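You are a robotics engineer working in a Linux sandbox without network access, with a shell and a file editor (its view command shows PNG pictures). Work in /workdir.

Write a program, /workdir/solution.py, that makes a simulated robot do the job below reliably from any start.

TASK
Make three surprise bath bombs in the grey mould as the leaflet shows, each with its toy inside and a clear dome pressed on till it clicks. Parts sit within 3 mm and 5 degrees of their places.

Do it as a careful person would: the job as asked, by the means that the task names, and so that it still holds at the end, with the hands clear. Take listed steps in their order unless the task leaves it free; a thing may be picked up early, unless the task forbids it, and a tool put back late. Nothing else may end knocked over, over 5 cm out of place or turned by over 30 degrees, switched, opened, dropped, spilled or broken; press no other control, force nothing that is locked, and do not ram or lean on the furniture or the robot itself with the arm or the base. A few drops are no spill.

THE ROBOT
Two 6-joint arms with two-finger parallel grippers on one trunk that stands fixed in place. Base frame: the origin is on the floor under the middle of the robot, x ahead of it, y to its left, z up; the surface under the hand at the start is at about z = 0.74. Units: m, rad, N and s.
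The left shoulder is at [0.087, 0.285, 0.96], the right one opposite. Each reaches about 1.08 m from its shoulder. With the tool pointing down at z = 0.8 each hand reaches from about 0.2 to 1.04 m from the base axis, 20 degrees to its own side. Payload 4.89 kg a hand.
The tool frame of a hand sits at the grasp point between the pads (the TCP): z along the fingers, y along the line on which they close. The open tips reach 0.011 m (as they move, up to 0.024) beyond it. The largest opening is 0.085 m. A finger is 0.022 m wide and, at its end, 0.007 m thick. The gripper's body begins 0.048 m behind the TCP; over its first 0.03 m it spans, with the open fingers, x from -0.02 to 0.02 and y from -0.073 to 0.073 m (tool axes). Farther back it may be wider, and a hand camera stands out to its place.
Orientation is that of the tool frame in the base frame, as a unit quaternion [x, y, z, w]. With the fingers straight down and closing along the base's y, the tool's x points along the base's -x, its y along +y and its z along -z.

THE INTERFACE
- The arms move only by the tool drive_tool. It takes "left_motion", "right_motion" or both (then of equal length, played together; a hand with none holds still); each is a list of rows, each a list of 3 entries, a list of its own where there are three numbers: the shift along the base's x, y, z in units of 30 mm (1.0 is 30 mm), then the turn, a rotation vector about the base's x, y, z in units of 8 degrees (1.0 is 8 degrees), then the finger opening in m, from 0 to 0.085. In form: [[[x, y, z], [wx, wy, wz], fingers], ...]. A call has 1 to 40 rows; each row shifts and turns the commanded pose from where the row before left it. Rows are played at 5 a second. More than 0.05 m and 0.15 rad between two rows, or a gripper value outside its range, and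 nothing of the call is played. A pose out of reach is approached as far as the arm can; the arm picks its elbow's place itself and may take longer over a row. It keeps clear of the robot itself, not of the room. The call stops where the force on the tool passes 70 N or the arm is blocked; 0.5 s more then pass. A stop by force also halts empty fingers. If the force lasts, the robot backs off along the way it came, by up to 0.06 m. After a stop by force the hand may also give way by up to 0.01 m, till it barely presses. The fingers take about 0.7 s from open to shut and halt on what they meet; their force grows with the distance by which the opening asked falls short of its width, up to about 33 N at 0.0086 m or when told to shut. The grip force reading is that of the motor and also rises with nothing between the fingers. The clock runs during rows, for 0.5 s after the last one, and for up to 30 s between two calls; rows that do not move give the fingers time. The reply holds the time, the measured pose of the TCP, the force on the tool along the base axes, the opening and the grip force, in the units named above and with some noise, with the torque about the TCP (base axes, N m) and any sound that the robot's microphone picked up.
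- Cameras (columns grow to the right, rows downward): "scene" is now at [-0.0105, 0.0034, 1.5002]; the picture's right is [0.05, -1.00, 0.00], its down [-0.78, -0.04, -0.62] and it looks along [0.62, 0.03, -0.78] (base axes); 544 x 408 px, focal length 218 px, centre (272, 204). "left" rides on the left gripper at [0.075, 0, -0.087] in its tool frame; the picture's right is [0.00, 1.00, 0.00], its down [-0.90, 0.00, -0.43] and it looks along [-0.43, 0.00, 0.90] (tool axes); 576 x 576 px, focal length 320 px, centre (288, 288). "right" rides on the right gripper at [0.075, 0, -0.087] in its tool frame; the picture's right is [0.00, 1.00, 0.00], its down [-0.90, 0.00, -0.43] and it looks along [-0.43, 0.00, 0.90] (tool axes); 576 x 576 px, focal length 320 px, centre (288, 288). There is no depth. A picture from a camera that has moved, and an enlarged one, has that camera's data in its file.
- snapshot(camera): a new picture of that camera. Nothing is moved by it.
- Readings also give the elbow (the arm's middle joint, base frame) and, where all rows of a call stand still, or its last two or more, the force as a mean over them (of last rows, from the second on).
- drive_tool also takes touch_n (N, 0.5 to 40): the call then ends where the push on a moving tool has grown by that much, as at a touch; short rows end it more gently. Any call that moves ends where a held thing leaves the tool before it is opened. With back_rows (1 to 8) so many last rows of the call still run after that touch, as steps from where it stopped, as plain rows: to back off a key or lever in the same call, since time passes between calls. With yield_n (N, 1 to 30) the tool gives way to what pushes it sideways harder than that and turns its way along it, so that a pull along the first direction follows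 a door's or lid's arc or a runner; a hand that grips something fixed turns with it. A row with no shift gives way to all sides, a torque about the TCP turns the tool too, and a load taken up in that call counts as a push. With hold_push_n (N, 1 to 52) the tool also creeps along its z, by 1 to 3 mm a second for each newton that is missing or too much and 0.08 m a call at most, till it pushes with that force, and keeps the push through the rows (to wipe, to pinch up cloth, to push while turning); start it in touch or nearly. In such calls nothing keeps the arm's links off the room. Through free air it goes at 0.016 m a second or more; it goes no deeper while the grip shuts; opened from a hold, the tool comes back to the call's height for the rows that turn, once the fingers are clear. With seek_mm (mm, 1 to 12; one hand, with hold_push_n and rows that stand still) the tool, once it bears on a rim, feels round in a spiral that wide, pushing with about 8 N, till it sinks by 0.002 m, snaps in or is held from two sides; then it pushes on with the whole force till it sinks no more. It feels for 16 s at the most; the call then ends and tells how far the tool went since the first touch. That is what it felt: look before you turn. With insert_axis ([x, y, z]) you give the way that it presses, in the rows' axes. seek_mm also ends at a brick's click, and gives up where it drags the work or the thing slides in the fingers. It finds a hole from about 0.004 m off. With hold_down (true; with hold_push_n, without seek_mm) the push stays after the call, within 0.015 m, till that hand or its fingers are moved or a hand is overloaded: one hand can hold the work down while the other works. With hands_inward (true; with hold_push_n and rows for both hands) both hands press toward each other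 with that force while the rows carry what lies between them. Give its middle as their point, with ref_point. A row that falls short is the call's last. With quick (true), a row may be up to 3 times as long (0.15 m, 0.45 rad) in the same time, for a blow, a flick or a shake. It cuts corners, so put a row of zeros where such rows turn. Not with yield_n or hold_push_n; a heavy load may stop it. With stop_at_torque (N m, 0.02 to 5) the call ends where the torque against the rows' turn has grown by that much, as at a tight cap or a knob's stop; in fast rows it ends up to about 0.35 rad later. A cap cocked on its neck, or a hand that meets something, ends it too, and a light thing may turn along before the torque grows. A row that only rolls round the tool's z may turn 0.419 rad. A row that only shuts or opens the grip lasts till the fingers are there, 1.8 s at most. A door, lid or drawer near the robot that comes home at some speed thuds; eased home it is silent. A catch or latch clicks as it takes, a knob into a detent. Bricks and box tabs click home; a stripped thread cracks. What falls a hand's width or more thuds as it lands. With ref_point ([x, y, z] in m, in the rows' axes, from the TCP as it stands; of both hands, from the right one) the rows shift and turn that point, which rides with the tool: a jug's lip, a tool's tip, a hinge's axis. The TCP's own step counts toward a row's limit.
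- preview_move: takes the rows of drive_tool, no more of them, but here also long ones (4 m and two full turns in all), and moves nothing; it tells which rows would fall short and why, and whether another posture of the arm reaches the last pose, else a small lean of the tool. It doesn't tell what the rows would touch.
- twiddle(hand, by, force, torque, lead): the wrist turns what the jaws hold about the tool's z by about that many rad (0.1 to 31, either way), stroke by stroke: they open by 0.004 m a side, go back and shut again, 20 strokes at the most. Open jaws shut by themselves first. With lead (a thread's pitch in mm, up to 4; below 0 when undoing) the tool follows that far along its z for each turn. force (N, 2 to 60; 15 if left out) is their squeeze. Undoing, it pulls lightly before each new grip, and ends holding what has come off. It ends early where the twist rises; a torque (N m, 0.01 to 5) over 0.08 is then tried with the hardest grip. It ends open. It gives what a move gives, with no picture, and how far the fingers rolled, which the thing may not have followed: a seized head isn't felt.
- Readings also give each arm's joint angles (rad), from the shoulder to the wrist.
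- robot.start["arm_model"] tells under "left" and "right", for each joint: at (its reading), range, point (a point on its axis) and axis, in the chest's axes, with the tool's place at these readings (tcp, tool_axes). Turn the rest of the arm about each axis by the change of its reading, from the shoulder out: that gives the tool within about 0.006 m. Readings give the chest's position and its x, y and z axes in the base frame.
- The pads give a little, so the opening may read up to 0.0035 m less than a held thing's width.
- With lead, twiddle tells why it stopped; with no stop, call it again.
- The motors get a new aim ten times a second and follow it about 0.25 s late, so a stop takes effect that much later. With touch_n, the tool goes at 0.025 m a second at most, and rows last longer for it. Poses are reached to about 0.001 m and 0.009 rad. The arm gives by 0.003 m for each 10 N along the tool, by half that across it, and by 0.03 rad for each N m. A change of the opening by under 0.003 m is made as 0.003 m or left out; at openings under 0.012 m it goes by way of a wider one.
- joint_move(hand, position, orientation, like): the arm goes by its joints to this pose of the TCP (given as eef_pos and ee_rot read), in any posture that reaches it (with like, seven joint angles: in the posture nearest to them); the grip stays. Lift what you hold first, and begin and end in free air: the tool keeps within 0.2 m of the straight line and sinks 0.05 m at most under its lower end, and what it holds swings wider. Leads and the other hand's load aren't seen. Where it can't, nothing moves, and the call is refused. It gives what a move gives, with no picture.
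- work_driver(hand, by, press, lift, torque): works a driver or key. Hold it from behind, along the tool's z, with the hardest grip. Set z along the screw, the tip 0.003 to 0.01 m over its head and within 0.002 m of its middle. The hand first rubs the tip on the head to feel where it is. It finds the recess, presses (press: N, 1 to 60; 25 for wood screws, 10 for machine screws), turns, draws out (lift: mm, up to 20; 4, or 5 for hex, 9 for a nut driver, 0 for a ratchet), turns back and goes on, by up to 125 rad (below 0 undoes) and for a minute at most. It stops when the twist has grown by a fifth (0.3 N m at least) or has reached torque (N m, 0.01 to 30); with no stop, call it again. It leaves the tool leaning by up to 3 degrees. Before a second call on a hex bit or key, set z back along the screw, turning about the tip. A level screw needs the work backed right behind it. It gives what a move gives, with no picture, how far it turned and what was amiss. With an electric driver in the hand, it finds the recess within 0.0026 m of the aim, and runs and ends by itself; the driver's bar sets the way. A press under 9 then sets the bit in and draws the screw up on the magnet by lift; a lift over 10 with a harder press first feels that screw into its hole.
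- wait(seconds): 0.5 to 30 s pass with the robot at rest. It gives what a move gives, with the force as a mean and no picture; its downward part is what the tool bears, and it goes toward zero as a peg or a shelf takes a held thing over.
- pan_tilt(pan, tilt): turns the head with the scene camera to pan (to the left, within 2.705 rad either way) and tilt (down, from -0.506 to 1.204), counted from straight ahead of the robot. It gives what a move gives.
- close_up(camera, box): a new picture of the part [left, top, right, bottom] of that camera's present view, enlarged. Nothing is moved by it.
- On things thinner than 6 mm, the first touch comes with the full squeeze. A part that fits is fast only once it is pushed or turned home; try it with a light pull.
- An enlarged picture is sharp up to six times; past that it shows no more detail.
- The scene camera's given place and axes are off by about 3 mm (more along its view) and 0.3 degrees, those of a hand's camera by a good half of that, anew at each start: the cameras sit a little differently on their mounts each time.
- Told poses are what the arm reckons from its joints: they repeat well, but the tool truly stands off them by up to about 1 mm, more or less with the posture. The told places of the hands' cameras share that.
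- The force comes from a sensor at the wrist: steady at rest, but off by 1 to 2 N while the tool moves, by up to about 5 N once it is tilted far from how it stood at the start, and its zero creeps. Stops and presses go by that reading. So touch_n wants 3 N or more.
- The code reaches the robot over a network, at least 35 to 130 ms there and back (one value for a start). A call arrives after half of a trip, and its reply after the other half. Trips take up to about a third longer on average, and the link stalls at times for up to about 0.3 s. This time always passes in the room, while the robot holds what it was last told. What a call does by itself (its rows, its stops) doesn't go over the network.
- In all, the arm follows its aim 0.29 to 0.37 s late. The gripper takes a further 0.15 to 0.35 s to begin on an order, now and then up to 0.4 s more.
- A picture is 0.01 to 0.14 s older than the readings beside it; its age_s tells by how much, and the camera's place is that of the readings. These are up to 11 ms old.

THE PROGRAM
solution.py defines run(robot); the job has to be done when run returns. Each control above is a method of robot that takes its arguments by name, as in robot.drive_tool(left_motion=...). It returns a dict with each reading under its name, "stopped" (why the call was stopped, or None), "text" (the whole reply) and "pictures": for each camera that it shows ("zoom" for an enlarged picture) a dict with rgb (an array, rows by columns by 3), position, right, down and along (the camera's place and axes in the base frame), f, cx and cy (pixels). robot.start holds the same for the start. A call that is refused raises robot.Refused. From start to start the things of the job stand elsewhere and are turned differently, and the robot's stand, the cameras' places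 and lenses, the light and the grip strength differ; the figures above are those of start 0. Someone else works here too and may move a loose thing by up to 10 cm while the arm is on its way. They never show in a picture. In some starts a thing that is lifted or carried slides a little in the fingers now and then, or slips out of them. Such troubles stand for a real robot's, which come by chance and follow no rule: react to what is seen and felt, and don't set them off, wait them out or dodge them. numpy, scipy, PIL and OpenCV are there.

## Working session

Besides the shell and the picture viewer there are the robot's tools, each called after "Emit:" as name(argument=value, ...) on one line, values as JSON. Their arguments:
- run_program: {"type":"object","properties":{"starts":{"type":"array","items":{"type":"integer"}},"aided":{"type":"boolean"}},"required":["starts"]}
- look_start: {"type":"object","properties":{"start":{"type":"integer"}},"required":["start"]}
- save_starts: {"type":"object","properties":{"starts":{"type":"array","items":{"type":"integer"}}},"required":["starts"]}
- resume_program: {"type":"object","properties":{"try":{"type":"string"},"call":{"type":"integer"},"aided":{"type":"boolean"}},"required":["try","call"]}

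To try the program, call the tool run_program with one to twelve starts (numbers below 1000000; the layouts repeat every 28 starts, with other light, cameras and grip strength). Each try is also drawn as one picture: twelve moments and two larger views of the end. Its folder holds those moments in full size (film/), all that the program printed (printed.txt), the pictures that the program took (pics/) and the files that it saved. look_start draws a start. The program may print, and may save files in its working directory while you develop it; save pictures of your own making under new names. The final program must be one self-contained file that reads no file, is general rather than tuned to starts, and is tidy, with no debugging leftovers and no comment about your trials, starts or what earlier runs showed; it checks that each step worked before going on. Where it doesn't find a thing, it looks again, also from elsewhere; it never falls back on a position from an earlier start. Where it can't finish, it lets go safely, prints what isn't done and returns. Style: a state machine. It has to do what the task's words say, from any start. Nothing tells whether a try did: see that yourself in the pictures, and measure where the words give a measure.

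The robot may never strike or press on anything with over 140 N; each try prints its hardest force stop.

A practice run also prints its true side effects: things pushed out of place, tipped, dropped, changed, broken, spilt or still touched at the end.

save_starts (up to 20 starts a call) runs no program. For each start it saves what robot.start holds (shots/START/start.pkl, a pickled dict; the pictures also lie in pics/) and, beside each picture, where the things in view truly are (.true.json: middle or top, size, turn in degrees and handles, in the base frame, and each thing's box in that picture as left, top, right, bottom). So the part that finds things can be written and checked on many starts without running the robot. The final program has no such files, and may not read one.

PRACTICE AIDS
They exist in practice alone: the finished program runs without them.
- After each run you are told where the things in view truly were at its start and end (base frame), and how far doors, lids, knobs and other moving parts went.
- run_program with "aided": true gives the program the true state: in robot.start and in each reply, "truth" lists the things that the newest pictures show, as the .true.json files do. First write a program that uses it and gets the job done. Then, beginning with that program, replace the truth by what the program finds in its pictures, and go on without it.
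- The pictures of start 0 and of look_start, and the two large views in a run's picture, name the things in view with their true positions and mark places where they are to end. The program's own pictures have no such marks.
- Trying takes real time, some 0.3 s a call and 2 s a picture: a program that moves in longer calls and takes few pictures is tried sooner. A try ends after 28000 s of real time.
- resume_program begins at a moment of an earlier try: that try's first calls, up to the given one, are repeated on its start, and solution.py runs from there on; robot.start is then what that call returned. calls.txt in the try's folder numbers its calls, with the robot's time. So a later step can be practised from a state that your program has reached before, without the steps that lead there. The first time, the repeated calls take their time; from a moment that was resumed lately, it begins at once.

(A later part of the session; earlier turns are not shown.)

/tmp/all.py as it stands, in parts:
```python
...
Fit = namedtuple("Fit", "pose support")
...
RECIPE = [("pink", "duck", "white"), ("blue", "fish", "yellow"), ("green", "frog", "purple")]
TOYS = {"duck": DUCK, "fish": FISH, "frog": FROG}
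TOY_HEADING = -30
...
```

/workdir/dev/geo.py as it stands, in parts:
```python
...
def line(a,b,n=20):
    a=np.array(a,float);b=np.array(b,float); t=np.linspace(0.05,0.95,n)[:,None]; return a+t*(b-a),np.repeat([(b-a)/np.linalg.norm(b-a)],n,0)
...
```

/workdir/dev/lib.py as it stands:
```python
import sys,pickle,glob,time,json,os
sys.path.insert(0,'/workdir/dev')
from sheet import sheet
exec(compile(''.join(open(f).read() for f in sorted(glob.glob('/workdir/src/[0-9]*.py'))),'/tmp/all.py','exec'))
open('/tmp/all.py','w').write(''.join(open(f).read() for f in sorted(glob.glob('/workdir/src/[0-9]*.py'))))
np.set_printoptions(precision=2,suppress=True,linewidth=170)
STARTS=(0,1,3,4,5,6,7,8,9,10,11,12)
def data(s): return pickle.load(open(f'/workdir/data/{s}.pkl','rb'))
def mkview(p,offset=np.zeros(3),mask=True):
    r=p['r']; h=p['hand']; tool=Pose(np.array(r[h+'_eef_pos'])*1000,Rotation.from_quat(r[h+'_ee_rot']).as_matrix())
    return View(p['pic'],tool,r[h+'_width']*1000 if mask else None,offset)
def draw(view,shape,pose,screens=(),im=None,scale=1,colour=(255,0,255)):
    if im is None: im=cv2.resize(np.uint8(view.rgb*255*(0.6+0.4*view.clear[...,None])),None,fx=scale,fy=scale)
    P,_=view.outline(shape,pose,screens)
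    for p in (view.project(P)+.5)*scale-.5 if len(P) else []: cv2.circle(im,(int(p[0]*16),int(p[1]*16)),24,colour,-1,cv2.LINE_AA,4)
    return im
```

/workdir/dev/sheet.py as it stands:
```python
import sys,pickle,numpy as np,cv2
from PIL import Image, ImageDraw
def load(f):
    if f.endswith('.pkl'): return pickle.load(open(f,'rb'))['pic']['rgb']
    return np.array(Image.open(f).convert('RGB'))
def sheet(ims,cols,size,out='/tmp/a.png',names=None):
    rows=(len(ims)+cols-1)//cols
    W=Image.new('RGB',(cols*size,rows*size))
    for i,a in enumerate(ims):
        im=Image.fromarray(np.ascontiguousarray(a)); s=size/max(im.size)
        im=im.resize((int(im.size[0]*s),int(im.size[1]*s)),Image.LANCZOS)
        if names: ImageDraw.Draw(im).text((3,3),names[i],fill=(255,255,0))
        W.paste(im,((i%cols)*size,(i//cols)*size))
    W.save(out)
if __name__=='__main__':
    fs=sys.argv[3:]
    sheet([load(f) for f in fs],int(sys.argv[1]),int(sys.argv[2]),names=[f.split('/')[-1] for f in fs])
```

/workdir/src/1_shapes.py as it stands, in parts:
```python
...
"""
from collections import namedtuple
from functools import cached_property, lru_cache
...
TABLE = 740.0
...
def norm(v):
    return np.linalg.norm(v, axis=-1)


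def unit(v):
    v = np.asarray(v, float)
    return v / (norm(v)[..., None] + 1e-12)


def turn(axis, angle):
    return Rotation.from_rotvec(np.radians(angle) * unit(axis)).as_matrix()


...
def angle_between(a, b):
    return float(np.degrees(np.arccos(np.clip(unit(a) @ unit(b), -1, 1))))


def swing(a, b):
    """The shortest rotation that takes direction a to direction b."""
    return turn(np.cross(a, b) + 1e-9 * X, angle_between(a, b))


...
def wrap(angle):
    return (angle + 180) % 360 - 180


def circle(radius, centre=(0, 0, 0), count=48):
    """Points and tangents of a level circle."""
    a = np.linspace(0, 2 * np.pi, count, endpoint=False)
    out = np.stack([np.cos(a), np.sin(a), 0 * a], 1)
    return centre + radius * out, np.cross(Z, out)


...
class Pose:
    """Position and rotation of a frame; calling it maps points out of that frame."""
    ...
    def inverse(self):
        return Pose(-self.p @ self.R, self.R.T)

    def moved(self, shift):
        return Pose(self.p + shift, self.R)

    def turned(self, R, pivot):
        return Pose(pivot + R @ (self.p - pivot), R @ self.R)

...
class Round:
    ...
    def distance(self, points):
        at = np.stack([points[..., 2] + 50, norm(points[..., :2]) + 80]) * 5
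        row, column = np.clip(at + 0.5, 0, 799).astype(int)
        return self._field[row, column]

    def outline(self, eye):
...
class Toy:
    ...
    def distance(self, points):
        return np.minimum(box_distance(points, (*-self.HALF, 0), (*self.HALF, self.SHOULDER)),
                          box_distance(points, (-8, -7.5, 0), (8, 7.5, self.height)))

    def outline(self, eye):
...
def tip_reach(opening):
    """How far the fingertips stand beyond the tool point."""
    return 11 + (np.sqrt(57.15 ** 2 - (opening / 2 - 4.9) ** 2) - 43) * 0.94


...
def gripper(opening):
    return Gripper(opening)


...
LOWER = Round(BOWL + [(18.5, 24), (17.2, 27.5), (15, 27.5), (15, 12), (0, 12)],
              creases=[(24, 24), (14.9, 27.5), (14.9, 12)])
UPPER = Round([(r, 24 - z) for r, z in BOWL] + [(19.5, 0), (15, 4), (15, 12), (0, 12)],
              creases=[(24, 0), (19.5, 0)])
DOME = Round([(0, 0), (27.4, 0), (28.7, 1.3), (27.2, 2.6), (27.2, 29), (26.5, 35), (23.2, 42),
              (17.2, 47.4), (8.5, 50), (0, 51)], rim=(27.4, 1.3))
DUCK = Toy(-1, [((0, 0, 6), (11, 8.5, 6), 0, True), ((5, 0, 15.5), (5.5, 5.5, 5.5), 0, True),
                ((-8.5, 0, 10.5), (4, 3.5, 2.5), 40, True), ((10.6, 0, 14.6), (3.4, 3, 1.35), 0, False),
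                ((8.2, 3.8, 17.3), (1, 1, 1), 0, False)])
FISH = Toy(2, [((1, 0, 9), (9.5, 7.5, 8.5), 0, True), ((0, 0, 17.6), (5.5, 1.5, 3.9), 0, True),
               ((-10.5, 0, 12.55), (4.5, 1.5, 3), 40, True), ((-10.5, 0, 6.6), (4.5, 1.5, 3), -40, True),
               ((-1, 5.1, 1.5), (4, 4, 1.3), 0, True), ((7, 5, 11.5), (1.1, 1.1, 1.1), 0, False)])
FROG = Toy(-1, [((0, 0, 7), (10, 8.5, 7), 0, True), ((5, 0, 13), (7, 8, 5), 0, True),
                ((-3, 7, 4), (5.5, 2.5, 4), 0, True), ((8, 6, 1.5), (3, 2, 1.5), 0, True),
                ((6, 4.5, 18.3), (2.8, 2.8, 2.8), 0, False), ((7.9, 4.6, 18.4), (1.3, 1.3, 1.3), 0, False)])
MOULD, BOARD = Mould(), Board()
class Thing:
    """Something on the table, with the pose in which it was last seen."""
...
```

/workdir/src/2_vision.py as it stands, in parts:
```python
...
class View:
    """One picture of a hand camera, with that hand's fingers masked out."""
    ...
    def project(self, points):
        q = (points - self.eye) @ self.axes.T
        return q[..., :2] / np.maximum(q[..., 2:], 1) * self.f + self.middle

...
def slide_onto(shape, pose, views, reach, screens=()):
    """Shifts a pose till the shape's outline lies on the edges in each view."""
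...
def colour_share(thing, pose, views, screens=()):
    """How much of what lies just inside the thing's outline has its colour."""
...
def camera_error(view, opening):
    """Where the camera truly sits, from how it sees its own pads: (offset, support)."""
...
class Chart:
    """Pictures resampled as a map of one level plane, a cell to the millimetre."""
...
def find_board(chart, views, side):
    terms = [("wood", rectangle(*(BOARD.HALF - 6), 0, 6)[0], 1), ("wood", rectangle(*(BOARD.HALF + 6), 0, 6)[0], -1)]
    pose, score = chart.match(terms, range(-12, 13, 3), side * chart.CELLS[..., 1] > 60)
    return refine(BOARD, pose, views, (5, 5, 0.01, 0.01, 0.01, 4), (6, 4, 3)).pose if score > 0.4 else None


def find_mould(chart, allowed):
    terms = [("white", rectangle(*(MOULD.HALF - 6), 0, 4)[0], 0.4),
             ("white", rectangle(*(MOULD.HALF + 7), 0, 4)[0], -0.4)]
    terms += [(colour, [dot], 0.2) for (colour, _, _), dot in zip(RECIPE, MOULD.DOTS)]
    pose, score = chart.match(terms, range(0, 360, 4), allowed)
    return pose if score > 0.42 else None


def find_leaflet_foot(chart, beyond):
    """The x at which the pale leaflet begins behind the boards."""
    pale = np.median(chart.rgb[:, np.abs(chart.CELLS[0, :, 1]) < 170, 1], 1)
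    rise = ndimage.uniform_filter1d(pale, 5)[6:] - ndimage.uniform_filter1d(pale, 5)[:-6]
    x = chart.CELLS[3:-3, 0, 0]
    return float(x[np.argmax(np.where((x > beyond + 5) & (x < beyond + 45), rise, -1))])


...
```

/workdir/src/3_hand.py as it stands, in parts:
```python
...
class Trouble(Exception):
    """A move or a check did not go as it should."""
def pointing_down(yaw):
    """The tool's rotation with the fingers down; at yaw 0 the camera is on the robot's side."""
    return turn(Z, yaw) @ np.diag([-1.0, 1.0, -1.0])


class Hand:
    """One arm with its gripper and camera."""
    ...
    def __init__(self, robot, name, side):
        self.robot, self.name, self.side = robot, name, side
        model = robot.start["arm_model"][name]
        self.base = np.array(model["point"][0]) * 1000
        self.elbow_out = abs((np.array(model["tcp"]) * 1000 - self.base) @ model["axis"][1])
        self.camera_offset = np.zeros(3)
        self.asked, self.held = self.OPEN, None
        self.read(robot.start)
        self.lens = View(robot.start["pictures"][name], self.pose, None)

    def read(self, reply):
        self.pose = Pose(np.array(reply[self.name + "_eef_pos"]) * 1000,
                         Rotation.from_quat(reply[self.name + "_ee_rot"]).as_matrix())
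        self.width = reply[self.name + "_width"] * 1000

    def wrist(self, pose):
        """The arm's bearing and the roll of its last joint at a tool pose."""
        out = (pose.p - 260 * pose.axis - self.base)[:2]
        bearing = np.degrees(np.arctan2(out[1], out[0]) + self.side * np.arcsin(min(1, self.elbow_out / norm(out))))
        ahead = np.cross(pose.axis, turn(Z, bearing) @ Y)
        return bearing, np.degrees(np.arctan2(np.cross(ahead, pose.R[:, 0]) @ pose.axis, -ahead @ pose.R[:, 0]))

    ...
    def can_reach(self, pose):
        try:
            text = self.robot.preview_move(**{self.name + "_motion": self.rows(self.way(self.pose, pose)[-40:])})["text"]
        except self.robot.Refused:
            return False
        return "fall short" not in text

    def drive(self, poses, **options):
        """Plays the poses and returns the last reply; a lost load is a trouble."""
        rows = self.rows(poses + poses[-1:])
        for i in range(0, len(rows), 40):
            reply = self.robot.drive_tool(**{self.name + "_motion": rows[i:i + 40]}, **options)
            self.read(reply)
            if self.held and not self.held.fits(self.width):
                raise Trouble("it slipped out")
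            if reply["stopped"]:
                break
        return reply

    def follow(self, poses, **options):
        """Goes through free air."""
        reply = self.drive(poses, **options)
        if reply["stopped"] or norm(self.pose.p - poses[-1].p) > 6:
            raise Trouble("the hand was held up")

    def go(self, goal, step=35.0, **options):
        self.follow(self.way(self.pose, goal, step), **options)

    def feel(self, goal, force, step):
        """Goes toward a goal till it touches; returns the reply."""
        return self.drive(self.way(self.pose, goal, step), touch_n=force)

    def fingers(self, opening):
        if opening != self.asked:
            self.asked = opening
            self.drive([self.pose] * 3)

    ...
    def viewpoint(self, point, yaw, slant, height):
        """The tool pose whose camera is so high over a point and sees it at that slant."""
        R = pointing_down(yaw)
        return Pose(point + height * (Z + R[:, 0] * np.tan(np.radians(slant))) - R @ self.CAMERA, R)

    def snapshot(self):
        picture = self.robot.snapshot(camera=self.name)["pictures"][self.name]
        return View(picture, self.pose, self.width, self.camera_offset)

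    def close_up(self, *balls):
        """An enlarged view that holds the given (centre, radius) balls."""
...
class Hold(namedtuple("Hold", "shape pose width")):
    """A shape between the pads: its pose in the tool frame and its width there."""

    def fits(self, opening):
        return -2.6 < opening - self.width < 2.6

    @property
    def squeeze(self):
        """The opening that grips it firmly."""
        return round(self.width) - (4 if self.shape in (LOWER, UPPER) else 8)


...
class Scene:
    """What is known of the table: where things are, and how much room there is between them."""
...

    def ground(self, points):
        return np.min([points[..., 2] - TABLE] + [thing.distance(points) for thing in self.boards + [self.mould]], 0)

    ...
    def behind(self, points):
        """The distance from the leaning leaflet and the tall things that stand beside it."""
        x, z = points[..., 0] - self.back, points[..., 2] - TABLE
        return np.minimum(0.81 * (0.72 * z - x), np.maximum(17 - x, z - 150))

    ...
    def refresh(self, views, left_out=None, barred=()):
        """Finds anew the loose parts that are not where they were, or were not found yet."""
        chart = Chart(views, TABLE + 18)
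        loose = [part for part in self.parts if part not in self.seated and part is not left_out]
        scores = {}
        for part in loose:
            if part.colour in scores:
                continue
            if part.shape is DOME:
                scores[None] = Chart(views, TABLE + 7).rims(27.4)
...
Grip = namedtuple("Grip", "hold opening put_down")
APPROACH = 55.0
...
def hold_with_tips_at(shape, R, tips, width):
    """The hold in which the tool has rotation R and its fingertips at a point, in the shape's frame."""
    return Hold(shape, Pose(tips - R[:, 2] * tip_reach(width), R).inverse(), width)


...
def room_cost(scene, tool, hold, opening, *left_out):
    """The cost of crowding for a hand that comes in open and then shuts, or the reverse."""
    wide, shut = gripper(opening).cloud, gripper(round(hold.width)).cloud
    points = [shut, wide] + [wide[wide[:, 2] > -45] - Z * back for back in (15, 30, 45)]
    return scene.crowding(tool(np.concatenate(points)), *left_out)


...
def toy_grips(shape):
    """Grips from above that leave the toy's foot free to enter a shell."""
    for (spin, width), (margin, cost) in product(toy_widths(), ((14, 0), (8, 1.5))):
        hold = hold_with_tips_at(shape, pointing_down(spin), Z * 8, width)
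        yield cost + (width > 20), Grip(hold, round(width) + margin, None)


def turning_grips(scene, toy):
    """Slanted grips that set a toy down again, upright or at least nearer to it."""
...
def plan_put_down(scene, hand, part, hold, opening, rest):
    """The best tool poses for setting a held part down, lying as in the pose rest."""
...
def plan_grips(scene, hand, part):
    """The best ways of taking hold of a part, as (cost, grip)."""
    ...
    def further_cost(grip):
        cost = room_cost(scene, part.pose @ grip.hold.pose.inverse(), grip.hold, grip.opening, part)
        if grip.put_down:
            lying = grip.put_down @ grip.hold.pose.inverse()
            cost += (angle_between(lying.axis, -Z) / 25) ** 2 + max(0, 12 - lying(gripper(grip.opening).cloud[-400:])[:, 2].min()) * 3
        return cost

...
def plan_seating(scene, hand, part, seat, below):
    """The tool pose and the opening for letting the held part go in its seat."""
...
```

```bash
cd /workdir; python3 - <<'E'
s=open('src/3_hand.py').read()
s=s.replace('''            lying = grip.put_down @ grip.hold.pose.inverse()
            cost += (angle_between(lying.axis, -Z) / 25) ** 2 + max(0, 12 - lying(gripper(grip.opening).cloud[-400:])[:, 2].min()) * 3
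''','''            tool, points = grip.put_down @ grip.hold.pose.inverse(), gripper(grip.opening).cloud
            body_height = tool(points[points[:, 2] < -50])[:, 2].min()
            cost += (angle_between(tool.axis, -Z) / 25) ** 2 + max(0, 12 - body_height) * 3
''')
s=s.replace('''            if self.held and not self.held.fits(self.width):
                raise Trouble("it slipped out")''','''            if self.held and self.width < self.asked + 1.5:
                self.held = None
                raise Trouble("it slipped out")''')
s=s.replace('''    def fits(self, opening):
        return -2.6 < opening - self.width < 2.6

    @property
    def squeeze(self):
        """The opening that grips it firmly."""
        return round(self.width) - (4 if self.shape in (LOWER, UPPER) else 8)
''','''    @property
    def squeeze(self):
        """The opening that grips it firmly."""
        return {LOWER: 44, UPPER: 44, DOME: 47}.get(self.shape, 6)
''')
s=s.replace('''        yield cost + (width > 20), Grip(hold, round(width) + margin, None)
''','''        yield cost + (width > 20), Grip(hold, round(width) + margin, None)
    for spin in range(0, 360, 90):
        yield 25, Grip(hold_with_tips_at(shape, pointing_down(spin), Z * 16.5, 14.0), 28, None)
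''')
s=s.replace('''"""Grips from above that leave the toy's foot free to enter a shell."""''','''"""Grips from above that leave the toy's foot free to enter a shell: by its body, else by its head."""''')
s=s.replace('''        self.width = reply[self.name + "_width"] * 1000
''','''        self.width = reply[self.name + "_width"] * 1000
        sounds = [line for line in reply["text"].splitlines() if line.startswith("heard")]
        self.clicked |= any("snap" in line or "click" in line for line in sounds)
''')
s=s.replace("self.asked, self.held = self.OPEN, None\n","self.asked, self.held, self.clicked = self.OPEN, None, False\n")
s=s.replace('''    def ground(self, points):''','''    def place_mould(self, pose):
        self.mould.pose = pose
        for part, in_mould in self.seated.items():
            part.pose = pose @ in_mould

    def ground(self, points):''')
open('src/3_hand.py','w').write(s)
E
cat > src/4_job.py <<'E'


# ---------------------------------------------------------------- the job

Step = namedtuple("Step", "hand part cup below")
Seating = namedtuple("Seating", "level lead force jam")

# For each kind of part: its foot's level over the table when seated, the last way that is felt
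# slowly, the force that ends it, and how far short of the seat a touch means that it has caught.
SEATING = {LOWER: Seating(7.5, 8, 4, 3.5), UPPER: Seating(31.5, 7, 5, 2.2), DOME: Seating(11.5, 6, 6, 4.5),
           **{shape: Seating(19.5, 11, 3, 3.0) for shape in TOYS.values()}}
CLEAR = TABLE + 76
TRIES = 7


class Job:
    """The state machine: each state is a method that returns the next one."""

    def __init__(self, robot):
        self.left, self.right = Hand(robot, "left", 1), Hand(robot, "right", -1)
        self.scene, self.steps, self.step, self.grip = None, [], None, None
        self.failures, self.pressed, self.barred = Counter(), set(), []

    @property
    def hand(self):
        return self.step.hand

    @property
    def part(self):
        return self.step.part

    def run(self):
        state = self.survey
        while state:
            try:
                state = state()
            except (Trouble, self.left.robot.Refused) as trouble:
                print(f"{self.part.name if self.step else 'survey'}: {trouble}")
                self.failures[self.step] += 1
                state = self.recover if self.step and self.failures[self.step] < 2 * TRIES else self.finish

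    # ---- moves and looks that the states share

    def travel(self, hand, goal):
        """Goes to a pose by a way that keeps the hand and its load over everything on the table."""
        cloud = hand.cloud()
        way = [pose(cloud) for pose in [hand.pose] + hand.way(hand.pose, goal)]
        lift = max(0, CLEAR - min(points[:, 2].min() for points in way))
        room = min(self.scene.behind(way[0]).min(), self.scene.behind(way[-1]).min(), 8) - 2
        while lift < 120 and min(self.scene.behind(points + Z * lift).min() for points in way) < room:
            lift += 30
        stops = [hand.pose, goal]
        if lift > 1:
            level = max(hand.pose.p[2], goal.p[2])
            stops[1:1] = [Pose((*pose.p[:2], max(pose.p[2], min(pose.p[2] + lift, level + lift))), pose.R) for pose in stops]
        hand.follow([pose for a, b in zip(stops, stops[1:]) for pose in hand.way(a, b)])

    def park(self, hand):
        rest = Pose((400, hand.side * 480, 1030), pointing_down(0))
        if norm(hand.pose.p - rest.p) > 20:
            self.travel(hand, rest)

    def let_go(self, opening):
        hand = self.hand
        hand.held = None
        hand.fingers(opening)
        hand.go(hand.pose.moved(-APPROACH * hand.pose.axis), 15)

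    def screens(self, *left_out):
        """The things that may hide others from a camera."""
        things = [self.scene.mould] + [part for part in self.scene.seated if part.shape is not DOME]
        return [thing for thing in things if thing not in left_out]

    def search(self):
        """Looks over the table from one place after another till the part turns up."""
        hand, scene = self.hand, self.scene
        hand.fingers(hand.OPEN)
        x, y = np.clip(hand.pose.p[0], scene.back - 200, scene.back - 60), hand.pose.p[1]
        places = [(x, y)] + [(scene.back - back, hand.side * out) for back in (70, 170) for out in (300, 450, 100, -120)]
        for x, y in places:
            self.travel(hand, hand.viewpoint(np.array([x, y, TABLE]), 0, 10, 330))
            scene.refresh([hand.snapshot()], barred=self.barred)
            if self.part.pose:
                return
        self.barred.clear()
        self.failures[self.step] += 2
        raise Trouble("not found")

    def follow_mould(self, view, screens):
        """Measures the mould anew; returns whether it is still about where it was."""
        mould = self.scene.mould
        pose, support = refine(MOULD, mould.pose, [view], (3, 3, 0.2, 0.01, 0.01, 2), (4, 2.5, 1.5, 1, 1), screens)
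        if support > 0.6:
            self.scene.place_mould(pose)
        return support > 0.6

    def search_mould(self):
        hand, scene = self.hand, self.scene
        x, y, _ = scene.mould.centre
        for yaw, aside in ((0, 0), (60, -80), (-60, 80)):
            self.travel(hand, hand.viewpoint(np.array([x, y + aside, TABLE]), yaw, -5, 380))
            view = hand.snapshot()
            chart = Chart([view], TABLE + MOULD.TOP)
            pose = find_mould(chart, chart.CELLS[..., 0] < scene.back)
            if pose:
                scene.place_mould(pose)
                if self.follow_mould(view, self.screens(scene.mould)):
                    return
        raise Trouble("the mould is not to be seen")

    def seat(self):
        """The pose in which the part belongs."""
        place = MOULD.CUPS[self.step.cup] + Z * SEATING[self.part.shape].level
        return self.scene.mould.pose @ Pose(place, turn(Z, TOY_HEADING))

    # ---- states

    def survey(self):
        hands, views = (self.left, self.right), []
        for x, out in ((590, 290), (650, 200), (520, 360)):
            for hand in hands:
                hand.go(Pose((x, hand.side * out, 1090), pointing_down(0)))
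                views.append(hand.snapshot())
            chart = Chart(views, TABLE + 9)
            boards = [pose for pose in (find_board(chart, views, hand.side) for hand in hands) if pose]
            if len(boards) == 2:
                back = find_leaflet_foot(Chart(views, TABLE), max(pose.p[0] for pose in boards) + BOARD.HALF[0])
                mould = find_mould(chart, chart.CELLS[..., 0] < back)
                if mould:
                    self.scene = Scene([Thing("board", BOARD, pose=pose) for pose in boards],
                                       Thing("mould", MOULD, pose=mould), back)
                    self.list_steps()
                    self.scene.refresh(views)
                    return self.calibrate
        raise Trouble("the boards and the mould are not to be seen")

    def list_steps(self):
        lowers = [Thing(f"{row[0]} lower shell", LOWER, row[0]) for row in RECIPE]
        toys = [Thing(row[1], TOYS[row[1]], row[1]) for row in RECIPE]
        uppers = [Thing(f"{row[2]} upper shell", UPPER, row[2]) for row in RECIPE]
        domes = [Thing(f"dome for the {row[0]} cup", DOME) for row in RECIPE]
        layers = (lowers, toys, uppers, domes)
        self.scene.parts = lowers + uppers + domes + toys
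        self.steps = [Step(hand, layers[level][cup], cup, tuple(layer[cup] for layer in layers[:level]))
                      for level, hand in enumerate((self.left, self.right) * 2) for cup in range(3)]

    def calibrate(self):
        """Finds each camera's true place from the pads, then looks at its side of the table again."""
        scene = self.scene
        for hand, board in zip((self.right, self.left), scene.boards[::-1]):
            offsets = []
            for opening, yaw in ((70, 0), (50, 0), (66, 40), (54, -40), (60, 80)):
                hand.fingers(opening)
                self.travel(hand, hand.viewpoint(board.centre, yaw, 36, 190))
                picture = hand.robot.snapshot(camera=hand.name)["pictures"][hand.name]
                offset, support = camera_error(View(picture, hand.pose, None), hand.width)
                if support > 0.85:
                    offsets.append(offset)
                if len(offsets) == 2:
                    break
            hand.camera_offset = np.mean(offsets, 0) if offsets else np.zeros(3)
            hand.fingers(hand.OPEN)
            self.travel(hand, hand.viewpoint(board.centre - Y * hand.side * 60, 0, 6, 360))
            view = hand.snapshot()
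            board.pose = refine(BOARD, board.pose, [view], (5, 5, 0.01, 0.01, 0.01, 3), (6, 4, 2, 2)).pose
            scene.place_mould(refine(MOULD, scene.mould.pose, [view], (5, 5, 0.01, 0.01, 0.01, 3), (7, 4, 2, 2)).pose)
            scene.refresh([view])
            if hand is self.right:
                self.park(hand)
        return self.next_step

    def next_step(self):
        seated = self.scene.seated
        for step in self.steps:
            done = step.part in (self.pressed if step.part.shape is DOME else seated)
            if not done and self.failures[step] < TRIES and all(part in seated for part in step.below):
                if step != self.step:
                    self.barred.clear()
                self.step = step
                self.park(self.left if step.hand is self.right else self.right)
                return self.press if step.part in seated else self.locate
        return self.finish

    def locate(self):
        """Measures the part in close-ups from two sides."""
        hand, part, scene = self.hand, self.part, self.scene
        searched = not part.pose
        if searched:
            self.search()
        hand.fingers(hand.OPEN)
        near, views = part.centre, []
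        in_mould = scene.mould.distance(near) < 25
        for yaw in sorted((-40, 40), key=lambda a: abs(a - sum(hand.wrist(hand.pose)))):
            self.travel(hand, hand.viewpoint(near, yaw, 22 if in_mould and part.colour in TOYS else 36, TABLE + 192 - near[2]))
            views.append(hand.close_up((near, part.shape.radius * 1.25 + 14)))
        measure = measure_toy if part.colour in TOYS else measure_round
        pose, support = measure(part, near, views, self.screens())
        if support < 0.66:
            part.pose = None
            if searched:
                self.barred.append(near)
                raise Trouble("what was seen is not the part")
            return self.locate
        if pose.tilt < 3:
            pose = pose.turned(swing(pose.axis, Z), pose(part.shape.centre))
        part.pose = scene.rest(part.shape, pose, unit(sum(unit(near - view.eye) for view in views)))
        return self.approach

    def approach(self):
        """Chooses a grip, goes to stand over the part and looks whether all is still as it was."""
        hand, part, scene = self.hand, self.part, self.scene
        for _ in range(3):
            grips = [grip for _, grip in plan_grips(scene, hand, part)]
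            self.grip = grip = next((g for g in grips if hand.can_reach(part.pose @ g.hold.pose.inverse())), None)
            if not grip:
                raise Trouble("out of reach")
            tool = part.pose @ grip.hold.pose.inverse()
            cost = room_cost(scene, tool, grip.hold, grip.opening, part)
            self.travel(hand, tool.moved(-APPROACH * tool.axis))
            view = hand.snapshot()
            pose, support = refine(part.shape, part.pose, [view], (2, 2, 0.1, 0.1, 0.1, 0.1), (2.5, 1.5, 1, 1), self.screens())
            if support < 0.55 or norm(pose.p - part.pose.p) > 3:
                part.pose = None
                scene.refresh([view])
                raise Trouble("it has been moved")
            part.pose = pose
            scene.refresh([view], part)
            if room_cost(scene, tool, grip.hold, grip.opening, part) < cost + 4:
                break
        return self.grasp

    def grasp(self):
        hand, part, (hold, opening, put_down) = self.hand, self.part, self.grip
        tool = part.pose @ hold.pose.inverse()
        hand.fingers(opening)
        hand.go(tool.moved(-45 * tool.axis))
        if hand.feel(tool, 5, 4)["stopped"] and norm(hand.pose.p - tool.p) > 2.5:
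            raise Trouble("a finger met something")
        hand.fingers(hold.squeeze)
        if abs(hand.width - hold.width) > 2.6:
            raise Trouble("the grip missed")
        in_hand = hand.pose.inverse() @ part.pose
        hand.held = hold._replace(pose=hold.pose.moved((in_hand.p - hold.pose.p) * (1, 0, 1)))
        hand.go(hand.pose.moved(Z * 25), 6)
        return self.put_down if put_down else self.aim

    def put_down(self):
        """Sets the held part down on a free place, from where it is taken afresh."""
        hand, part, hold = self.hand, self.part, self.hand.held
        rest, opening = self.grip.put_down or Pose(), round(hold.width) + 12
        tools = [tool for _, tool in plan_put_down(self.scene, hand, part, hold, opening, rest)]
        tool = next((t for t in tools if hand.can_reach(t)), None)
        if not tool:
            raise Trouble("no place to set it down")
        self.travel(hand, tool.moved(Z * 30))
        hand.feel(tool.moved(Z * 4), 4, 4)
        hand.feel(tool.moved(-Z * 2), 3, 0.7)
        part.pose = hand.pose @ hold.pose
        self.let_go(opening)
        self.failures[self.step] += 0.5
        return self.next_step

    def aim(self):
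        """Carries the part to its cup and measures both, the one in the hand and the one below."""
        hand, part, scene, below = self.hand, self.part, self.scene, self.step.below
        for _ in range(3):
            _, (spin, opening, tool) = plan_seating(scene, hand, part, self.seat(), below)
            hover = tool.moved(-30 * unit(tool.R[:, 0] * (1, 1, 0)))
            self.travel(hand, hover.moved(Z * (CLEAR + 1 - hover(hand.cloud())[:, 2].min())))
            part.pose = hand.pose @ hand.held.pose
            load = [part] if part.shape is not DOME else []
            if self.follow_mould(hand.snapshot(), self.screens(scene.mould) + load):
                break
            self.search_mould()
        seat = self.seat()
        view = hand.close_up((part.centre, part.shape.radius + 9), (seat(Z * 8), 30))
        self.measure_load(view)
        if below:
            base = below[-1] if part.shape is DOME else below[0]
            pose, support = refine(base.shape, base.pose, [view], (2, 2, 0.1, 0.1, 0.1, 0.1),
                                   screens=self.screens(base) + load)
            if support < 0.5 or colour_share(base, pose, [view], self.screens(base) + load) < 0.3:
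                del scene.seated[base]
                raise Trouble(f"the {base.name} is not in its place")
            seat = seat.moved((pose.p - seat.p) * (1, 1, 0))
        tool = seat @ Pose(R=turn(Z, spin)) @ hand.held.pose.inverse()
        return lambda: self.set_in(tool, opening)

    def measure_load(self, view):
        """Corrects where the part sits between the pads."""
        hand, shape = self.hand, self.part.shape
        expected, best = hand.pose @ hand.held.pose, Fit(None, 0.0)
        for sink, tip in product((0, 5, 10), (0, 20, -20)):
            start = expected.turned(turn(hand.pose.R[:, 1], tip), hand.pose(Z * 15)).moved(sink * hand.pose.axis)
            fit = refine(shape, slide_onto(shape, start, [view], 6), [view], (4, 2, 4, 4, 12, 5), frame=hand.pose.R)
            if fit.support > best.support + 0.02:
                best = fit
            if best.support > 0.85:
                break
        if best.support < 0.55:
            raise Trouble("it cannot be made out in the hand")
        if abs((best.pose.p - expected.p) @ hand.pose.axis) < 2.2 and angle_between(best.pose.axis, expected.axis) < 6:
            best = refine(shape, best.pose, [view], (2, 1, 0.25, 1, 1.5, 2), (1, 0.6, 0.6), frame=hand.pose.R, anchor=expected)
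        elif angle_between(best.pose.axis, expected.axis) > 25:
            raise Trouble("it has tipped in the hand")
        self.part.pose = best.pose
        hand.held = hand.held._replace(pose=hand.pose.inverse() @ best.pose)

    def set_in(self, tool, opening):
        """Lowers the part into its seat by feel, a little to one side where it catches."""
        hand, part = self.hand, self.part
        seating, beyond = SEATING[part.shape], 1.5
        if part.colour in TOYS:
            lip = self.step.below[0].pose.p[2] + LOWER.height
            tool, beyond = tool.moved(Z * max(0, lip + 1 - tool(hand.cloud())[:-len(part.shape.cloud), 2].min())), 0
        hand.go(Pose((*tool.p[:2], hand.pose.p[2]), tool.R))
        for nudge in ((0, 0), (1, 0), (-1, 0), (0, 1), (0, -1), (2, 0), (-2, 0)):
            goal = tool.moved(tool.R[:, :2] @ nudge * (0.9 if part.colour in TOYS else 1.8))
            if not hand.feel(goal.moved(Z * seating.lead), 6, 4)["stopped"]:
                hand.feel(goal.moved(-Z * beyond), seating.force, 0.7)
            if hand.pose.p[2] - goal.p[2] < seating.jam:
                part.pose = hand.pose @ hand.held.pose
                self.let_go(opening)
                return self.check
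            hand.go(hand.pose.moved(Z * 4))
        raise Trouble("it does not go in")

    def check(self):
        """Looks whether the part sits as it should; one that does not is taken again."""
        hand, part, scene, seat = self.hand, self.part, self.scene, self.seat()
        centre, is_toy = seat(part.shape.centre), part.colour in TOYS
        hand.fingers(hand.OPEN)
        self.travel(hand, hand.viewpoint(centre, sum(hand.wrist(hand.pose)), 14 if is_toy else 34, TABLE + 195 - centre[2]))
        view, screens = hand.close_up((centre, part.shape.radius + 14)), self.screens()
        starts = [seat.turned(turn(Z, yaw), centre) for yaw in ((0, 12, -12) if is_toy else (0,))]
        pose, support = max((refine(part.shape, start, [view], (2, 2, 1, 4, 4, 8), screens=screens) for start in starts),
                            key=lambda fit: fit.support)
        off, askew = pose(part.shape.centre) - centre, abs(wrap(pose.yaw - seat.yaw)) * is_toy
        if support < 0.55 or norm(off[:2]) > 2.2 or abs(off[2]) > 2.8 or pose.tilt > 4 or askew > 4:
            part.pose = pose
            raise Trouble("it does not sit right")
        part.pose = seat.moved(off * (1, 1, 0))
        scene.seated[part] = scene.mould.pose.inverse() @ part.pose
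        return self.next_step

    def press(self):
        """Pushes on the dome's top with shut fingers till it clicks."""
        hand, part = self.hand, self.part
        hand.fingers(0)
        top = Pose(part.pose.p + Z * (DOME.height + tip_reach(0)), pointing_down(sum(hand.wrist(hand.pose))))
        self.travel(hand, top.moved(Z * 16))
        hand.clicked = False
        for force in (24, 32, 40):
            hand.go(top.moved(Z * 4))
            hand.feel(top.moved(-Z * 18), force, 0.8)
            hand.drive([top.moved(Z * 16)])
            if hand.clicked:
                self.pressed.add(part)
                return self.next_step
        del self.scene.seated[part]
        raise Trouble("no click")

    def recover(self):
        """Gets the hand free and empty again after a trouble."""
        hand, part = self.hand, self.part
        if hand.held and self.failures[self.step] <= TRIES + 2:
            hand.go(hand.pose.moved(Z * 25), 6)
            return self.put_down
        if hand.asked < 50 or hand.held:
            self.let_go(min(hand.OPEN, round(hand.width) + 12))
        else:
            hand.go(hand.pose.moved(-APPROACH * hand.pose.axis), 15)
        if part not in self.scene.seated:
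            part.pose = None
        return self.next_step

    def finish(self):
        for hand in (self.left, self.right):
            try:
                if hand.held:
                    hand.feel(hand.pose.moved(-Z * 150), 4, 4)
                    self.let_go(hand.OPEN)
                if self.scene:
                    self.park(hand)
            except (Trouble, hand.robot.Refused) as trouble:
                print(f"{hand.name} hand: {trouble}")
        seated = self.scene.seated if self.scene else {}
        missing = [step.part.name for step in self.steps
                   if step.part not in (self.pressed if step.part.shape is DOME else seated)]
        if self.steps and not missing:
            print("All three bath bombs are made.")
        else:
            print("Not done:", ", ".join(missing) or "everything")


def run(robot):
    Job(robot).run()
E
sed -i 's/^from collections import namedtuple/from collections import Counter, namedtuple/' src/1_shapes.py
cat > dev/wrap.py <<'E'


# ======== practice logging (never part of the final file)
import pickle, time, sys, os
np.set_printoptions(precision=1, suppress=True, linewidth=200)
_LOG = open("log.txt", "w"); _ST = dict(t=0, truth=[], n=0, state="", job=None, last=None, calls=0)
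def _log(*a): print("%4.0f #%d" % (_ST["t"], _ST["calls"]), *a, file=_LOG, flush=True)
_print = print
def print(*a, **k):
    if "file" not in k: _log("PRINT", *a); a = ("%.0f" % _ST["t"],) + a
    _print(*a, **k)
class _Spy:
    def __init__(s, r): s.r = r; s.start = r.start; s.Refused = r.Refused
    def __getattr__(s, n):
        def call(**k):
            out = getattr(s.r, n)(**k); _ST["t"] = out.get("time_s", _ST["t"]); _ST["calls"] += 1
            if out.get("truth") is not None: _ST["truth"] = out["truth"]
            if n == "drive_tool":
                h = "left" if "left_motion" in k else "right"; _ST["last"] = out
                snd = [l for l in out["text"].splitlines() if l.startswith("heard")]
                if out["stopped"] or snd or "touch_n" in k and _ST["state"] != "grasp":
                    _log("   drive", np.array(out[h + "_eef_pos"]) * 1000, "F", out[h + "_contact_force"], "w %.1f" % (out[h + "_width"] * 1000), (out["stopped"] or "")[:110], snd or "")
            return out
        return call
def _true(shape, pose):
    key = {LOWER: "lower", UPPER: "upper", DOME: "mould dome", DUCK: "duck", FISH: "fish", FROG: "frog", MOULD: "cup mould"}.get(shape)
    T = [t for t in _ST["truth"] if key and key in t["name"]]
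    if not T: return ""
    c = pose(Z * 10.5 if isinstance(shape, Toy) else Z * 8.75 if shape is MOULD else shape.centre); t = min(T, key=lambda t: norm(np.array(t["centre"]) * 1000 - c))
    return "err %s true t%s y%s" % (c - np.array(t["centre"]) * 1000, t.get("tilt"), t.get("yaw"))
def _save(tag, views, shape, pose, screens=()):
    ims = []
    for v in views:
        im = np.uint8(v.rgb * 255 * (0.6 + 0.4 * v.clear[..., None]))
        for p in v.project(v.outline(shape, pose, screens)[0]): cv2.circle(im, (int(p[0] * 16), int(p[1] * 16)), 18, (255, 0, 255), -1, cv2.LINE_AA, 4)
        ims.append(im)
    _ST["n"] += 1; cv2.imwrite("f%03d_%s.jpg" % (_ST["n"], tag), np.hstack(ims)[..., ::-1]); return "f%03d" % _ST["n"]
_depth = [0]
def _wrapfit(f, get):
    def g(*a, **k):
        _depth[0] += 1
        try: fit = f(*a, **k)
        finally: _depth[0] -= 1
        shape, views, screens = get(*a, **k)
        if not _depth[0] and not isinstance(shape, Gripper):
            _log("   fit", _save(_ST["state"], views, shape, fit.pose, screens), type(shape).__name__, fit.pose.p, "t%.1f y%.1f s%.2f" % (fit.pose.tilt, fit.pose.yaw, fit.support), _true(shape, fit.pose))
        return fit
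    return g
refine = _wrapfit(refine, lambda shape, pose, views, slack, reaches=0, screens=(), **k: (shape, views, screens))
measure_round = _wrapfit(measure_round, lambda thing, near, views, screens=(), **k: (thing.shape, views, screens))
measure_toy = _wrapfit(measure_toy, lambda thing, near, views, screens=(), **k: (thing.shape, views, screens))
def _state(name):
    f = getattr(Job, name)
    def g(self, *a, **k):
        _ST["state"] = name
        if name not in ("next_step",): _log(name.upper(), self.part.name if self.step else "", ("w %.1f" % self.hand.width) if self.step else "")
        if name == "grasp":
            t = self.part.pose @ self.grip.hold.pose.inverse()
            _log("   tool", t.p, "lean %.0f roll %.0f open %d width %.0f room %.1f" % (angle_between(t.axis, -Z), self.hand.wrist(t)[1], self.grip.opening, self.grip.hold.width, room_cost(self.scene, t, self.grip.hold, self.grip.opening, self.part)), "turning" if self.grip.put_down else "")
        if name == "set_in": _log("   goal", a[0].p, "lean %.1f" % angle_between(a[0].axis, -Z), "held", self.hand.held.pose.p, "planned", self.grip.hold.pose.p)
        out = f(self, *a, **k)
        if name == "calibrate": _log("   offsets", self.left.camera_offset, self.right.camera_offset, "back", self.scene.back, [(p.name[:8], p.pose and p.pose.p.round()) for p in self.scene.parts])
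        return out
    setattr(Job, name, g)
for _n in ("survey calibrate next_step locate approach grasp put_down aim set_in check press recover finish search search_mould").split():
    if hasattr(Job, _n): _state(_n)
_run = run
def run(robot):
    t0 = time.time(); _run(_Spy(robot)); _print("real %.0f s" % (time.time() - t0))
E
cat > dev/build.sh <<'E'
#!/bin/bash
cd /workdir
cat src/[0-9]*.py > solution.py
[ "$1" = final ] || cat dev/wrap.py >> solution.py
python3 -c "import ast;ast.parse(open('solution.py').read())" && python3 -m pyflakes solution.py 2>/dev/null | head; wc -l solution.py
E
chmod +x dev/build.sh; dev/build.sh; python3 -c "
import runpy,os; os.chdir('/tmp'); runpy.run_path('/workdir/solution.py')"
```

```text
1533 solution.py
```

Emit:
run_program(starts=[7], aided=true)

```text
start 7: the program ran to its end; ended at 642 s after 311 calls; force stops 0; side effects: none; picture: runs/012_start7/film.png
truly, at the start (base frame, m): three cup mould middle [0.673, -0.053, 0.749], turned 82.0 degrees; lower shell middle [0.576, 0.15, 0.761], turned -103.0 degrees; tiny toy duck middle [0.587, -0.361, 0.758], turned 134.0 degrees; upper shell middle [0.683, 0.22, 0.759], turned -19.0 degrees; lower shell middle [0.625, 0.32, 0.761], turned -90.0 degrees; tiny toy fish middle [0.603, -0.308, 0.758], turned 10.0 degrees; upper shell middle [0.715, 0.15, 0.759], turned -90.0 degrees; lower shell middle [0.592, 0.232, 0.761], turned 167.0 degrees; tiny toy frog middle [0.561, -0.284, 0.758], turned 114.0 degrees; upper shell middle [0.727, 0.306, 0.759], turned -144.0 degrees; mould dome middle [0.676, -0.243, 0.773], turned -39.0 degrees; mould dome middle [0.672, -0.341, 0.773], turned -51.0 degrees; mould dome middle [0.707, -0.444, 0.773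], turned -171.0 degrees; shell board middle [0.67, 0.235, 0.744], turned -90.0 degrees; kitchen scale tare button middle [0.817, 0.34, 0.759], slid to -0.0 (shut 0.0, open 0.002); kitchen scale middle [0.903, 0.395, 0.749], turned -90.0 degrees
truly, at the end (base frame, m): three cup mould middle [0.673, -0.053, 0.749], turned 82.0 degrees; lower shell middle [0.655, -0.129, 0.761], turned -127.0 degrees; tiny toy duck middle [0.655, -0.128, 0.77], turned 50.0 degrees; upper shell middle [0.683, 0.22, 0.759], turned -19.0 degrees; lower shell middle [0.666, -0.051, 0.761], turned -113.0 degrees; upper shell middle [0.715, 0.15, 0.759], turned -90.0 degrees; lower shell middle [0.678, 0.028, 0.761], turned 144.0 degrees; tiny toy frog middle [0.681, 0.028, 0.77], turned 53.0 degrees; upper shell middle [0.727, 0.306, 0.759], turned -144.0 degrees; mould dome middle [0.676, -0.243, 0.773], turned -39.0 degrees; mould dome middle [0.672, -0.341, 0.773], turned -51.0 degrees; mould dome middle [0.707, -0.444, 0.773], turned -171.0 degrees; toy and dome board middle [0.656, -0.354, 0.744], turned -92.0 degrees
truly, parts that move: kitchen scale tare button slides from 0 (shut) to 2 (open) mm: -0 at the start, -0 to -0 on the way, -0 at the end
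184 duck: it has been moved
202 duck: it has been moved
220 duck: it has been moved
236 duck: it has been moved
254 duck: it has been moved
304 duck: it does not sit right
350 duck: not found
396 fish: it does not sit right
441 fish: not found
485 fish: not found
532 frog: it does not sit right
582 frog: not found
633 frog: not found
642 Not done: duck, fish, frog, white upper shell, yellow upper shell, purple upper shell, dome for the pink cup, dome for the blue cup, dome for the green cup
real 429 s
```

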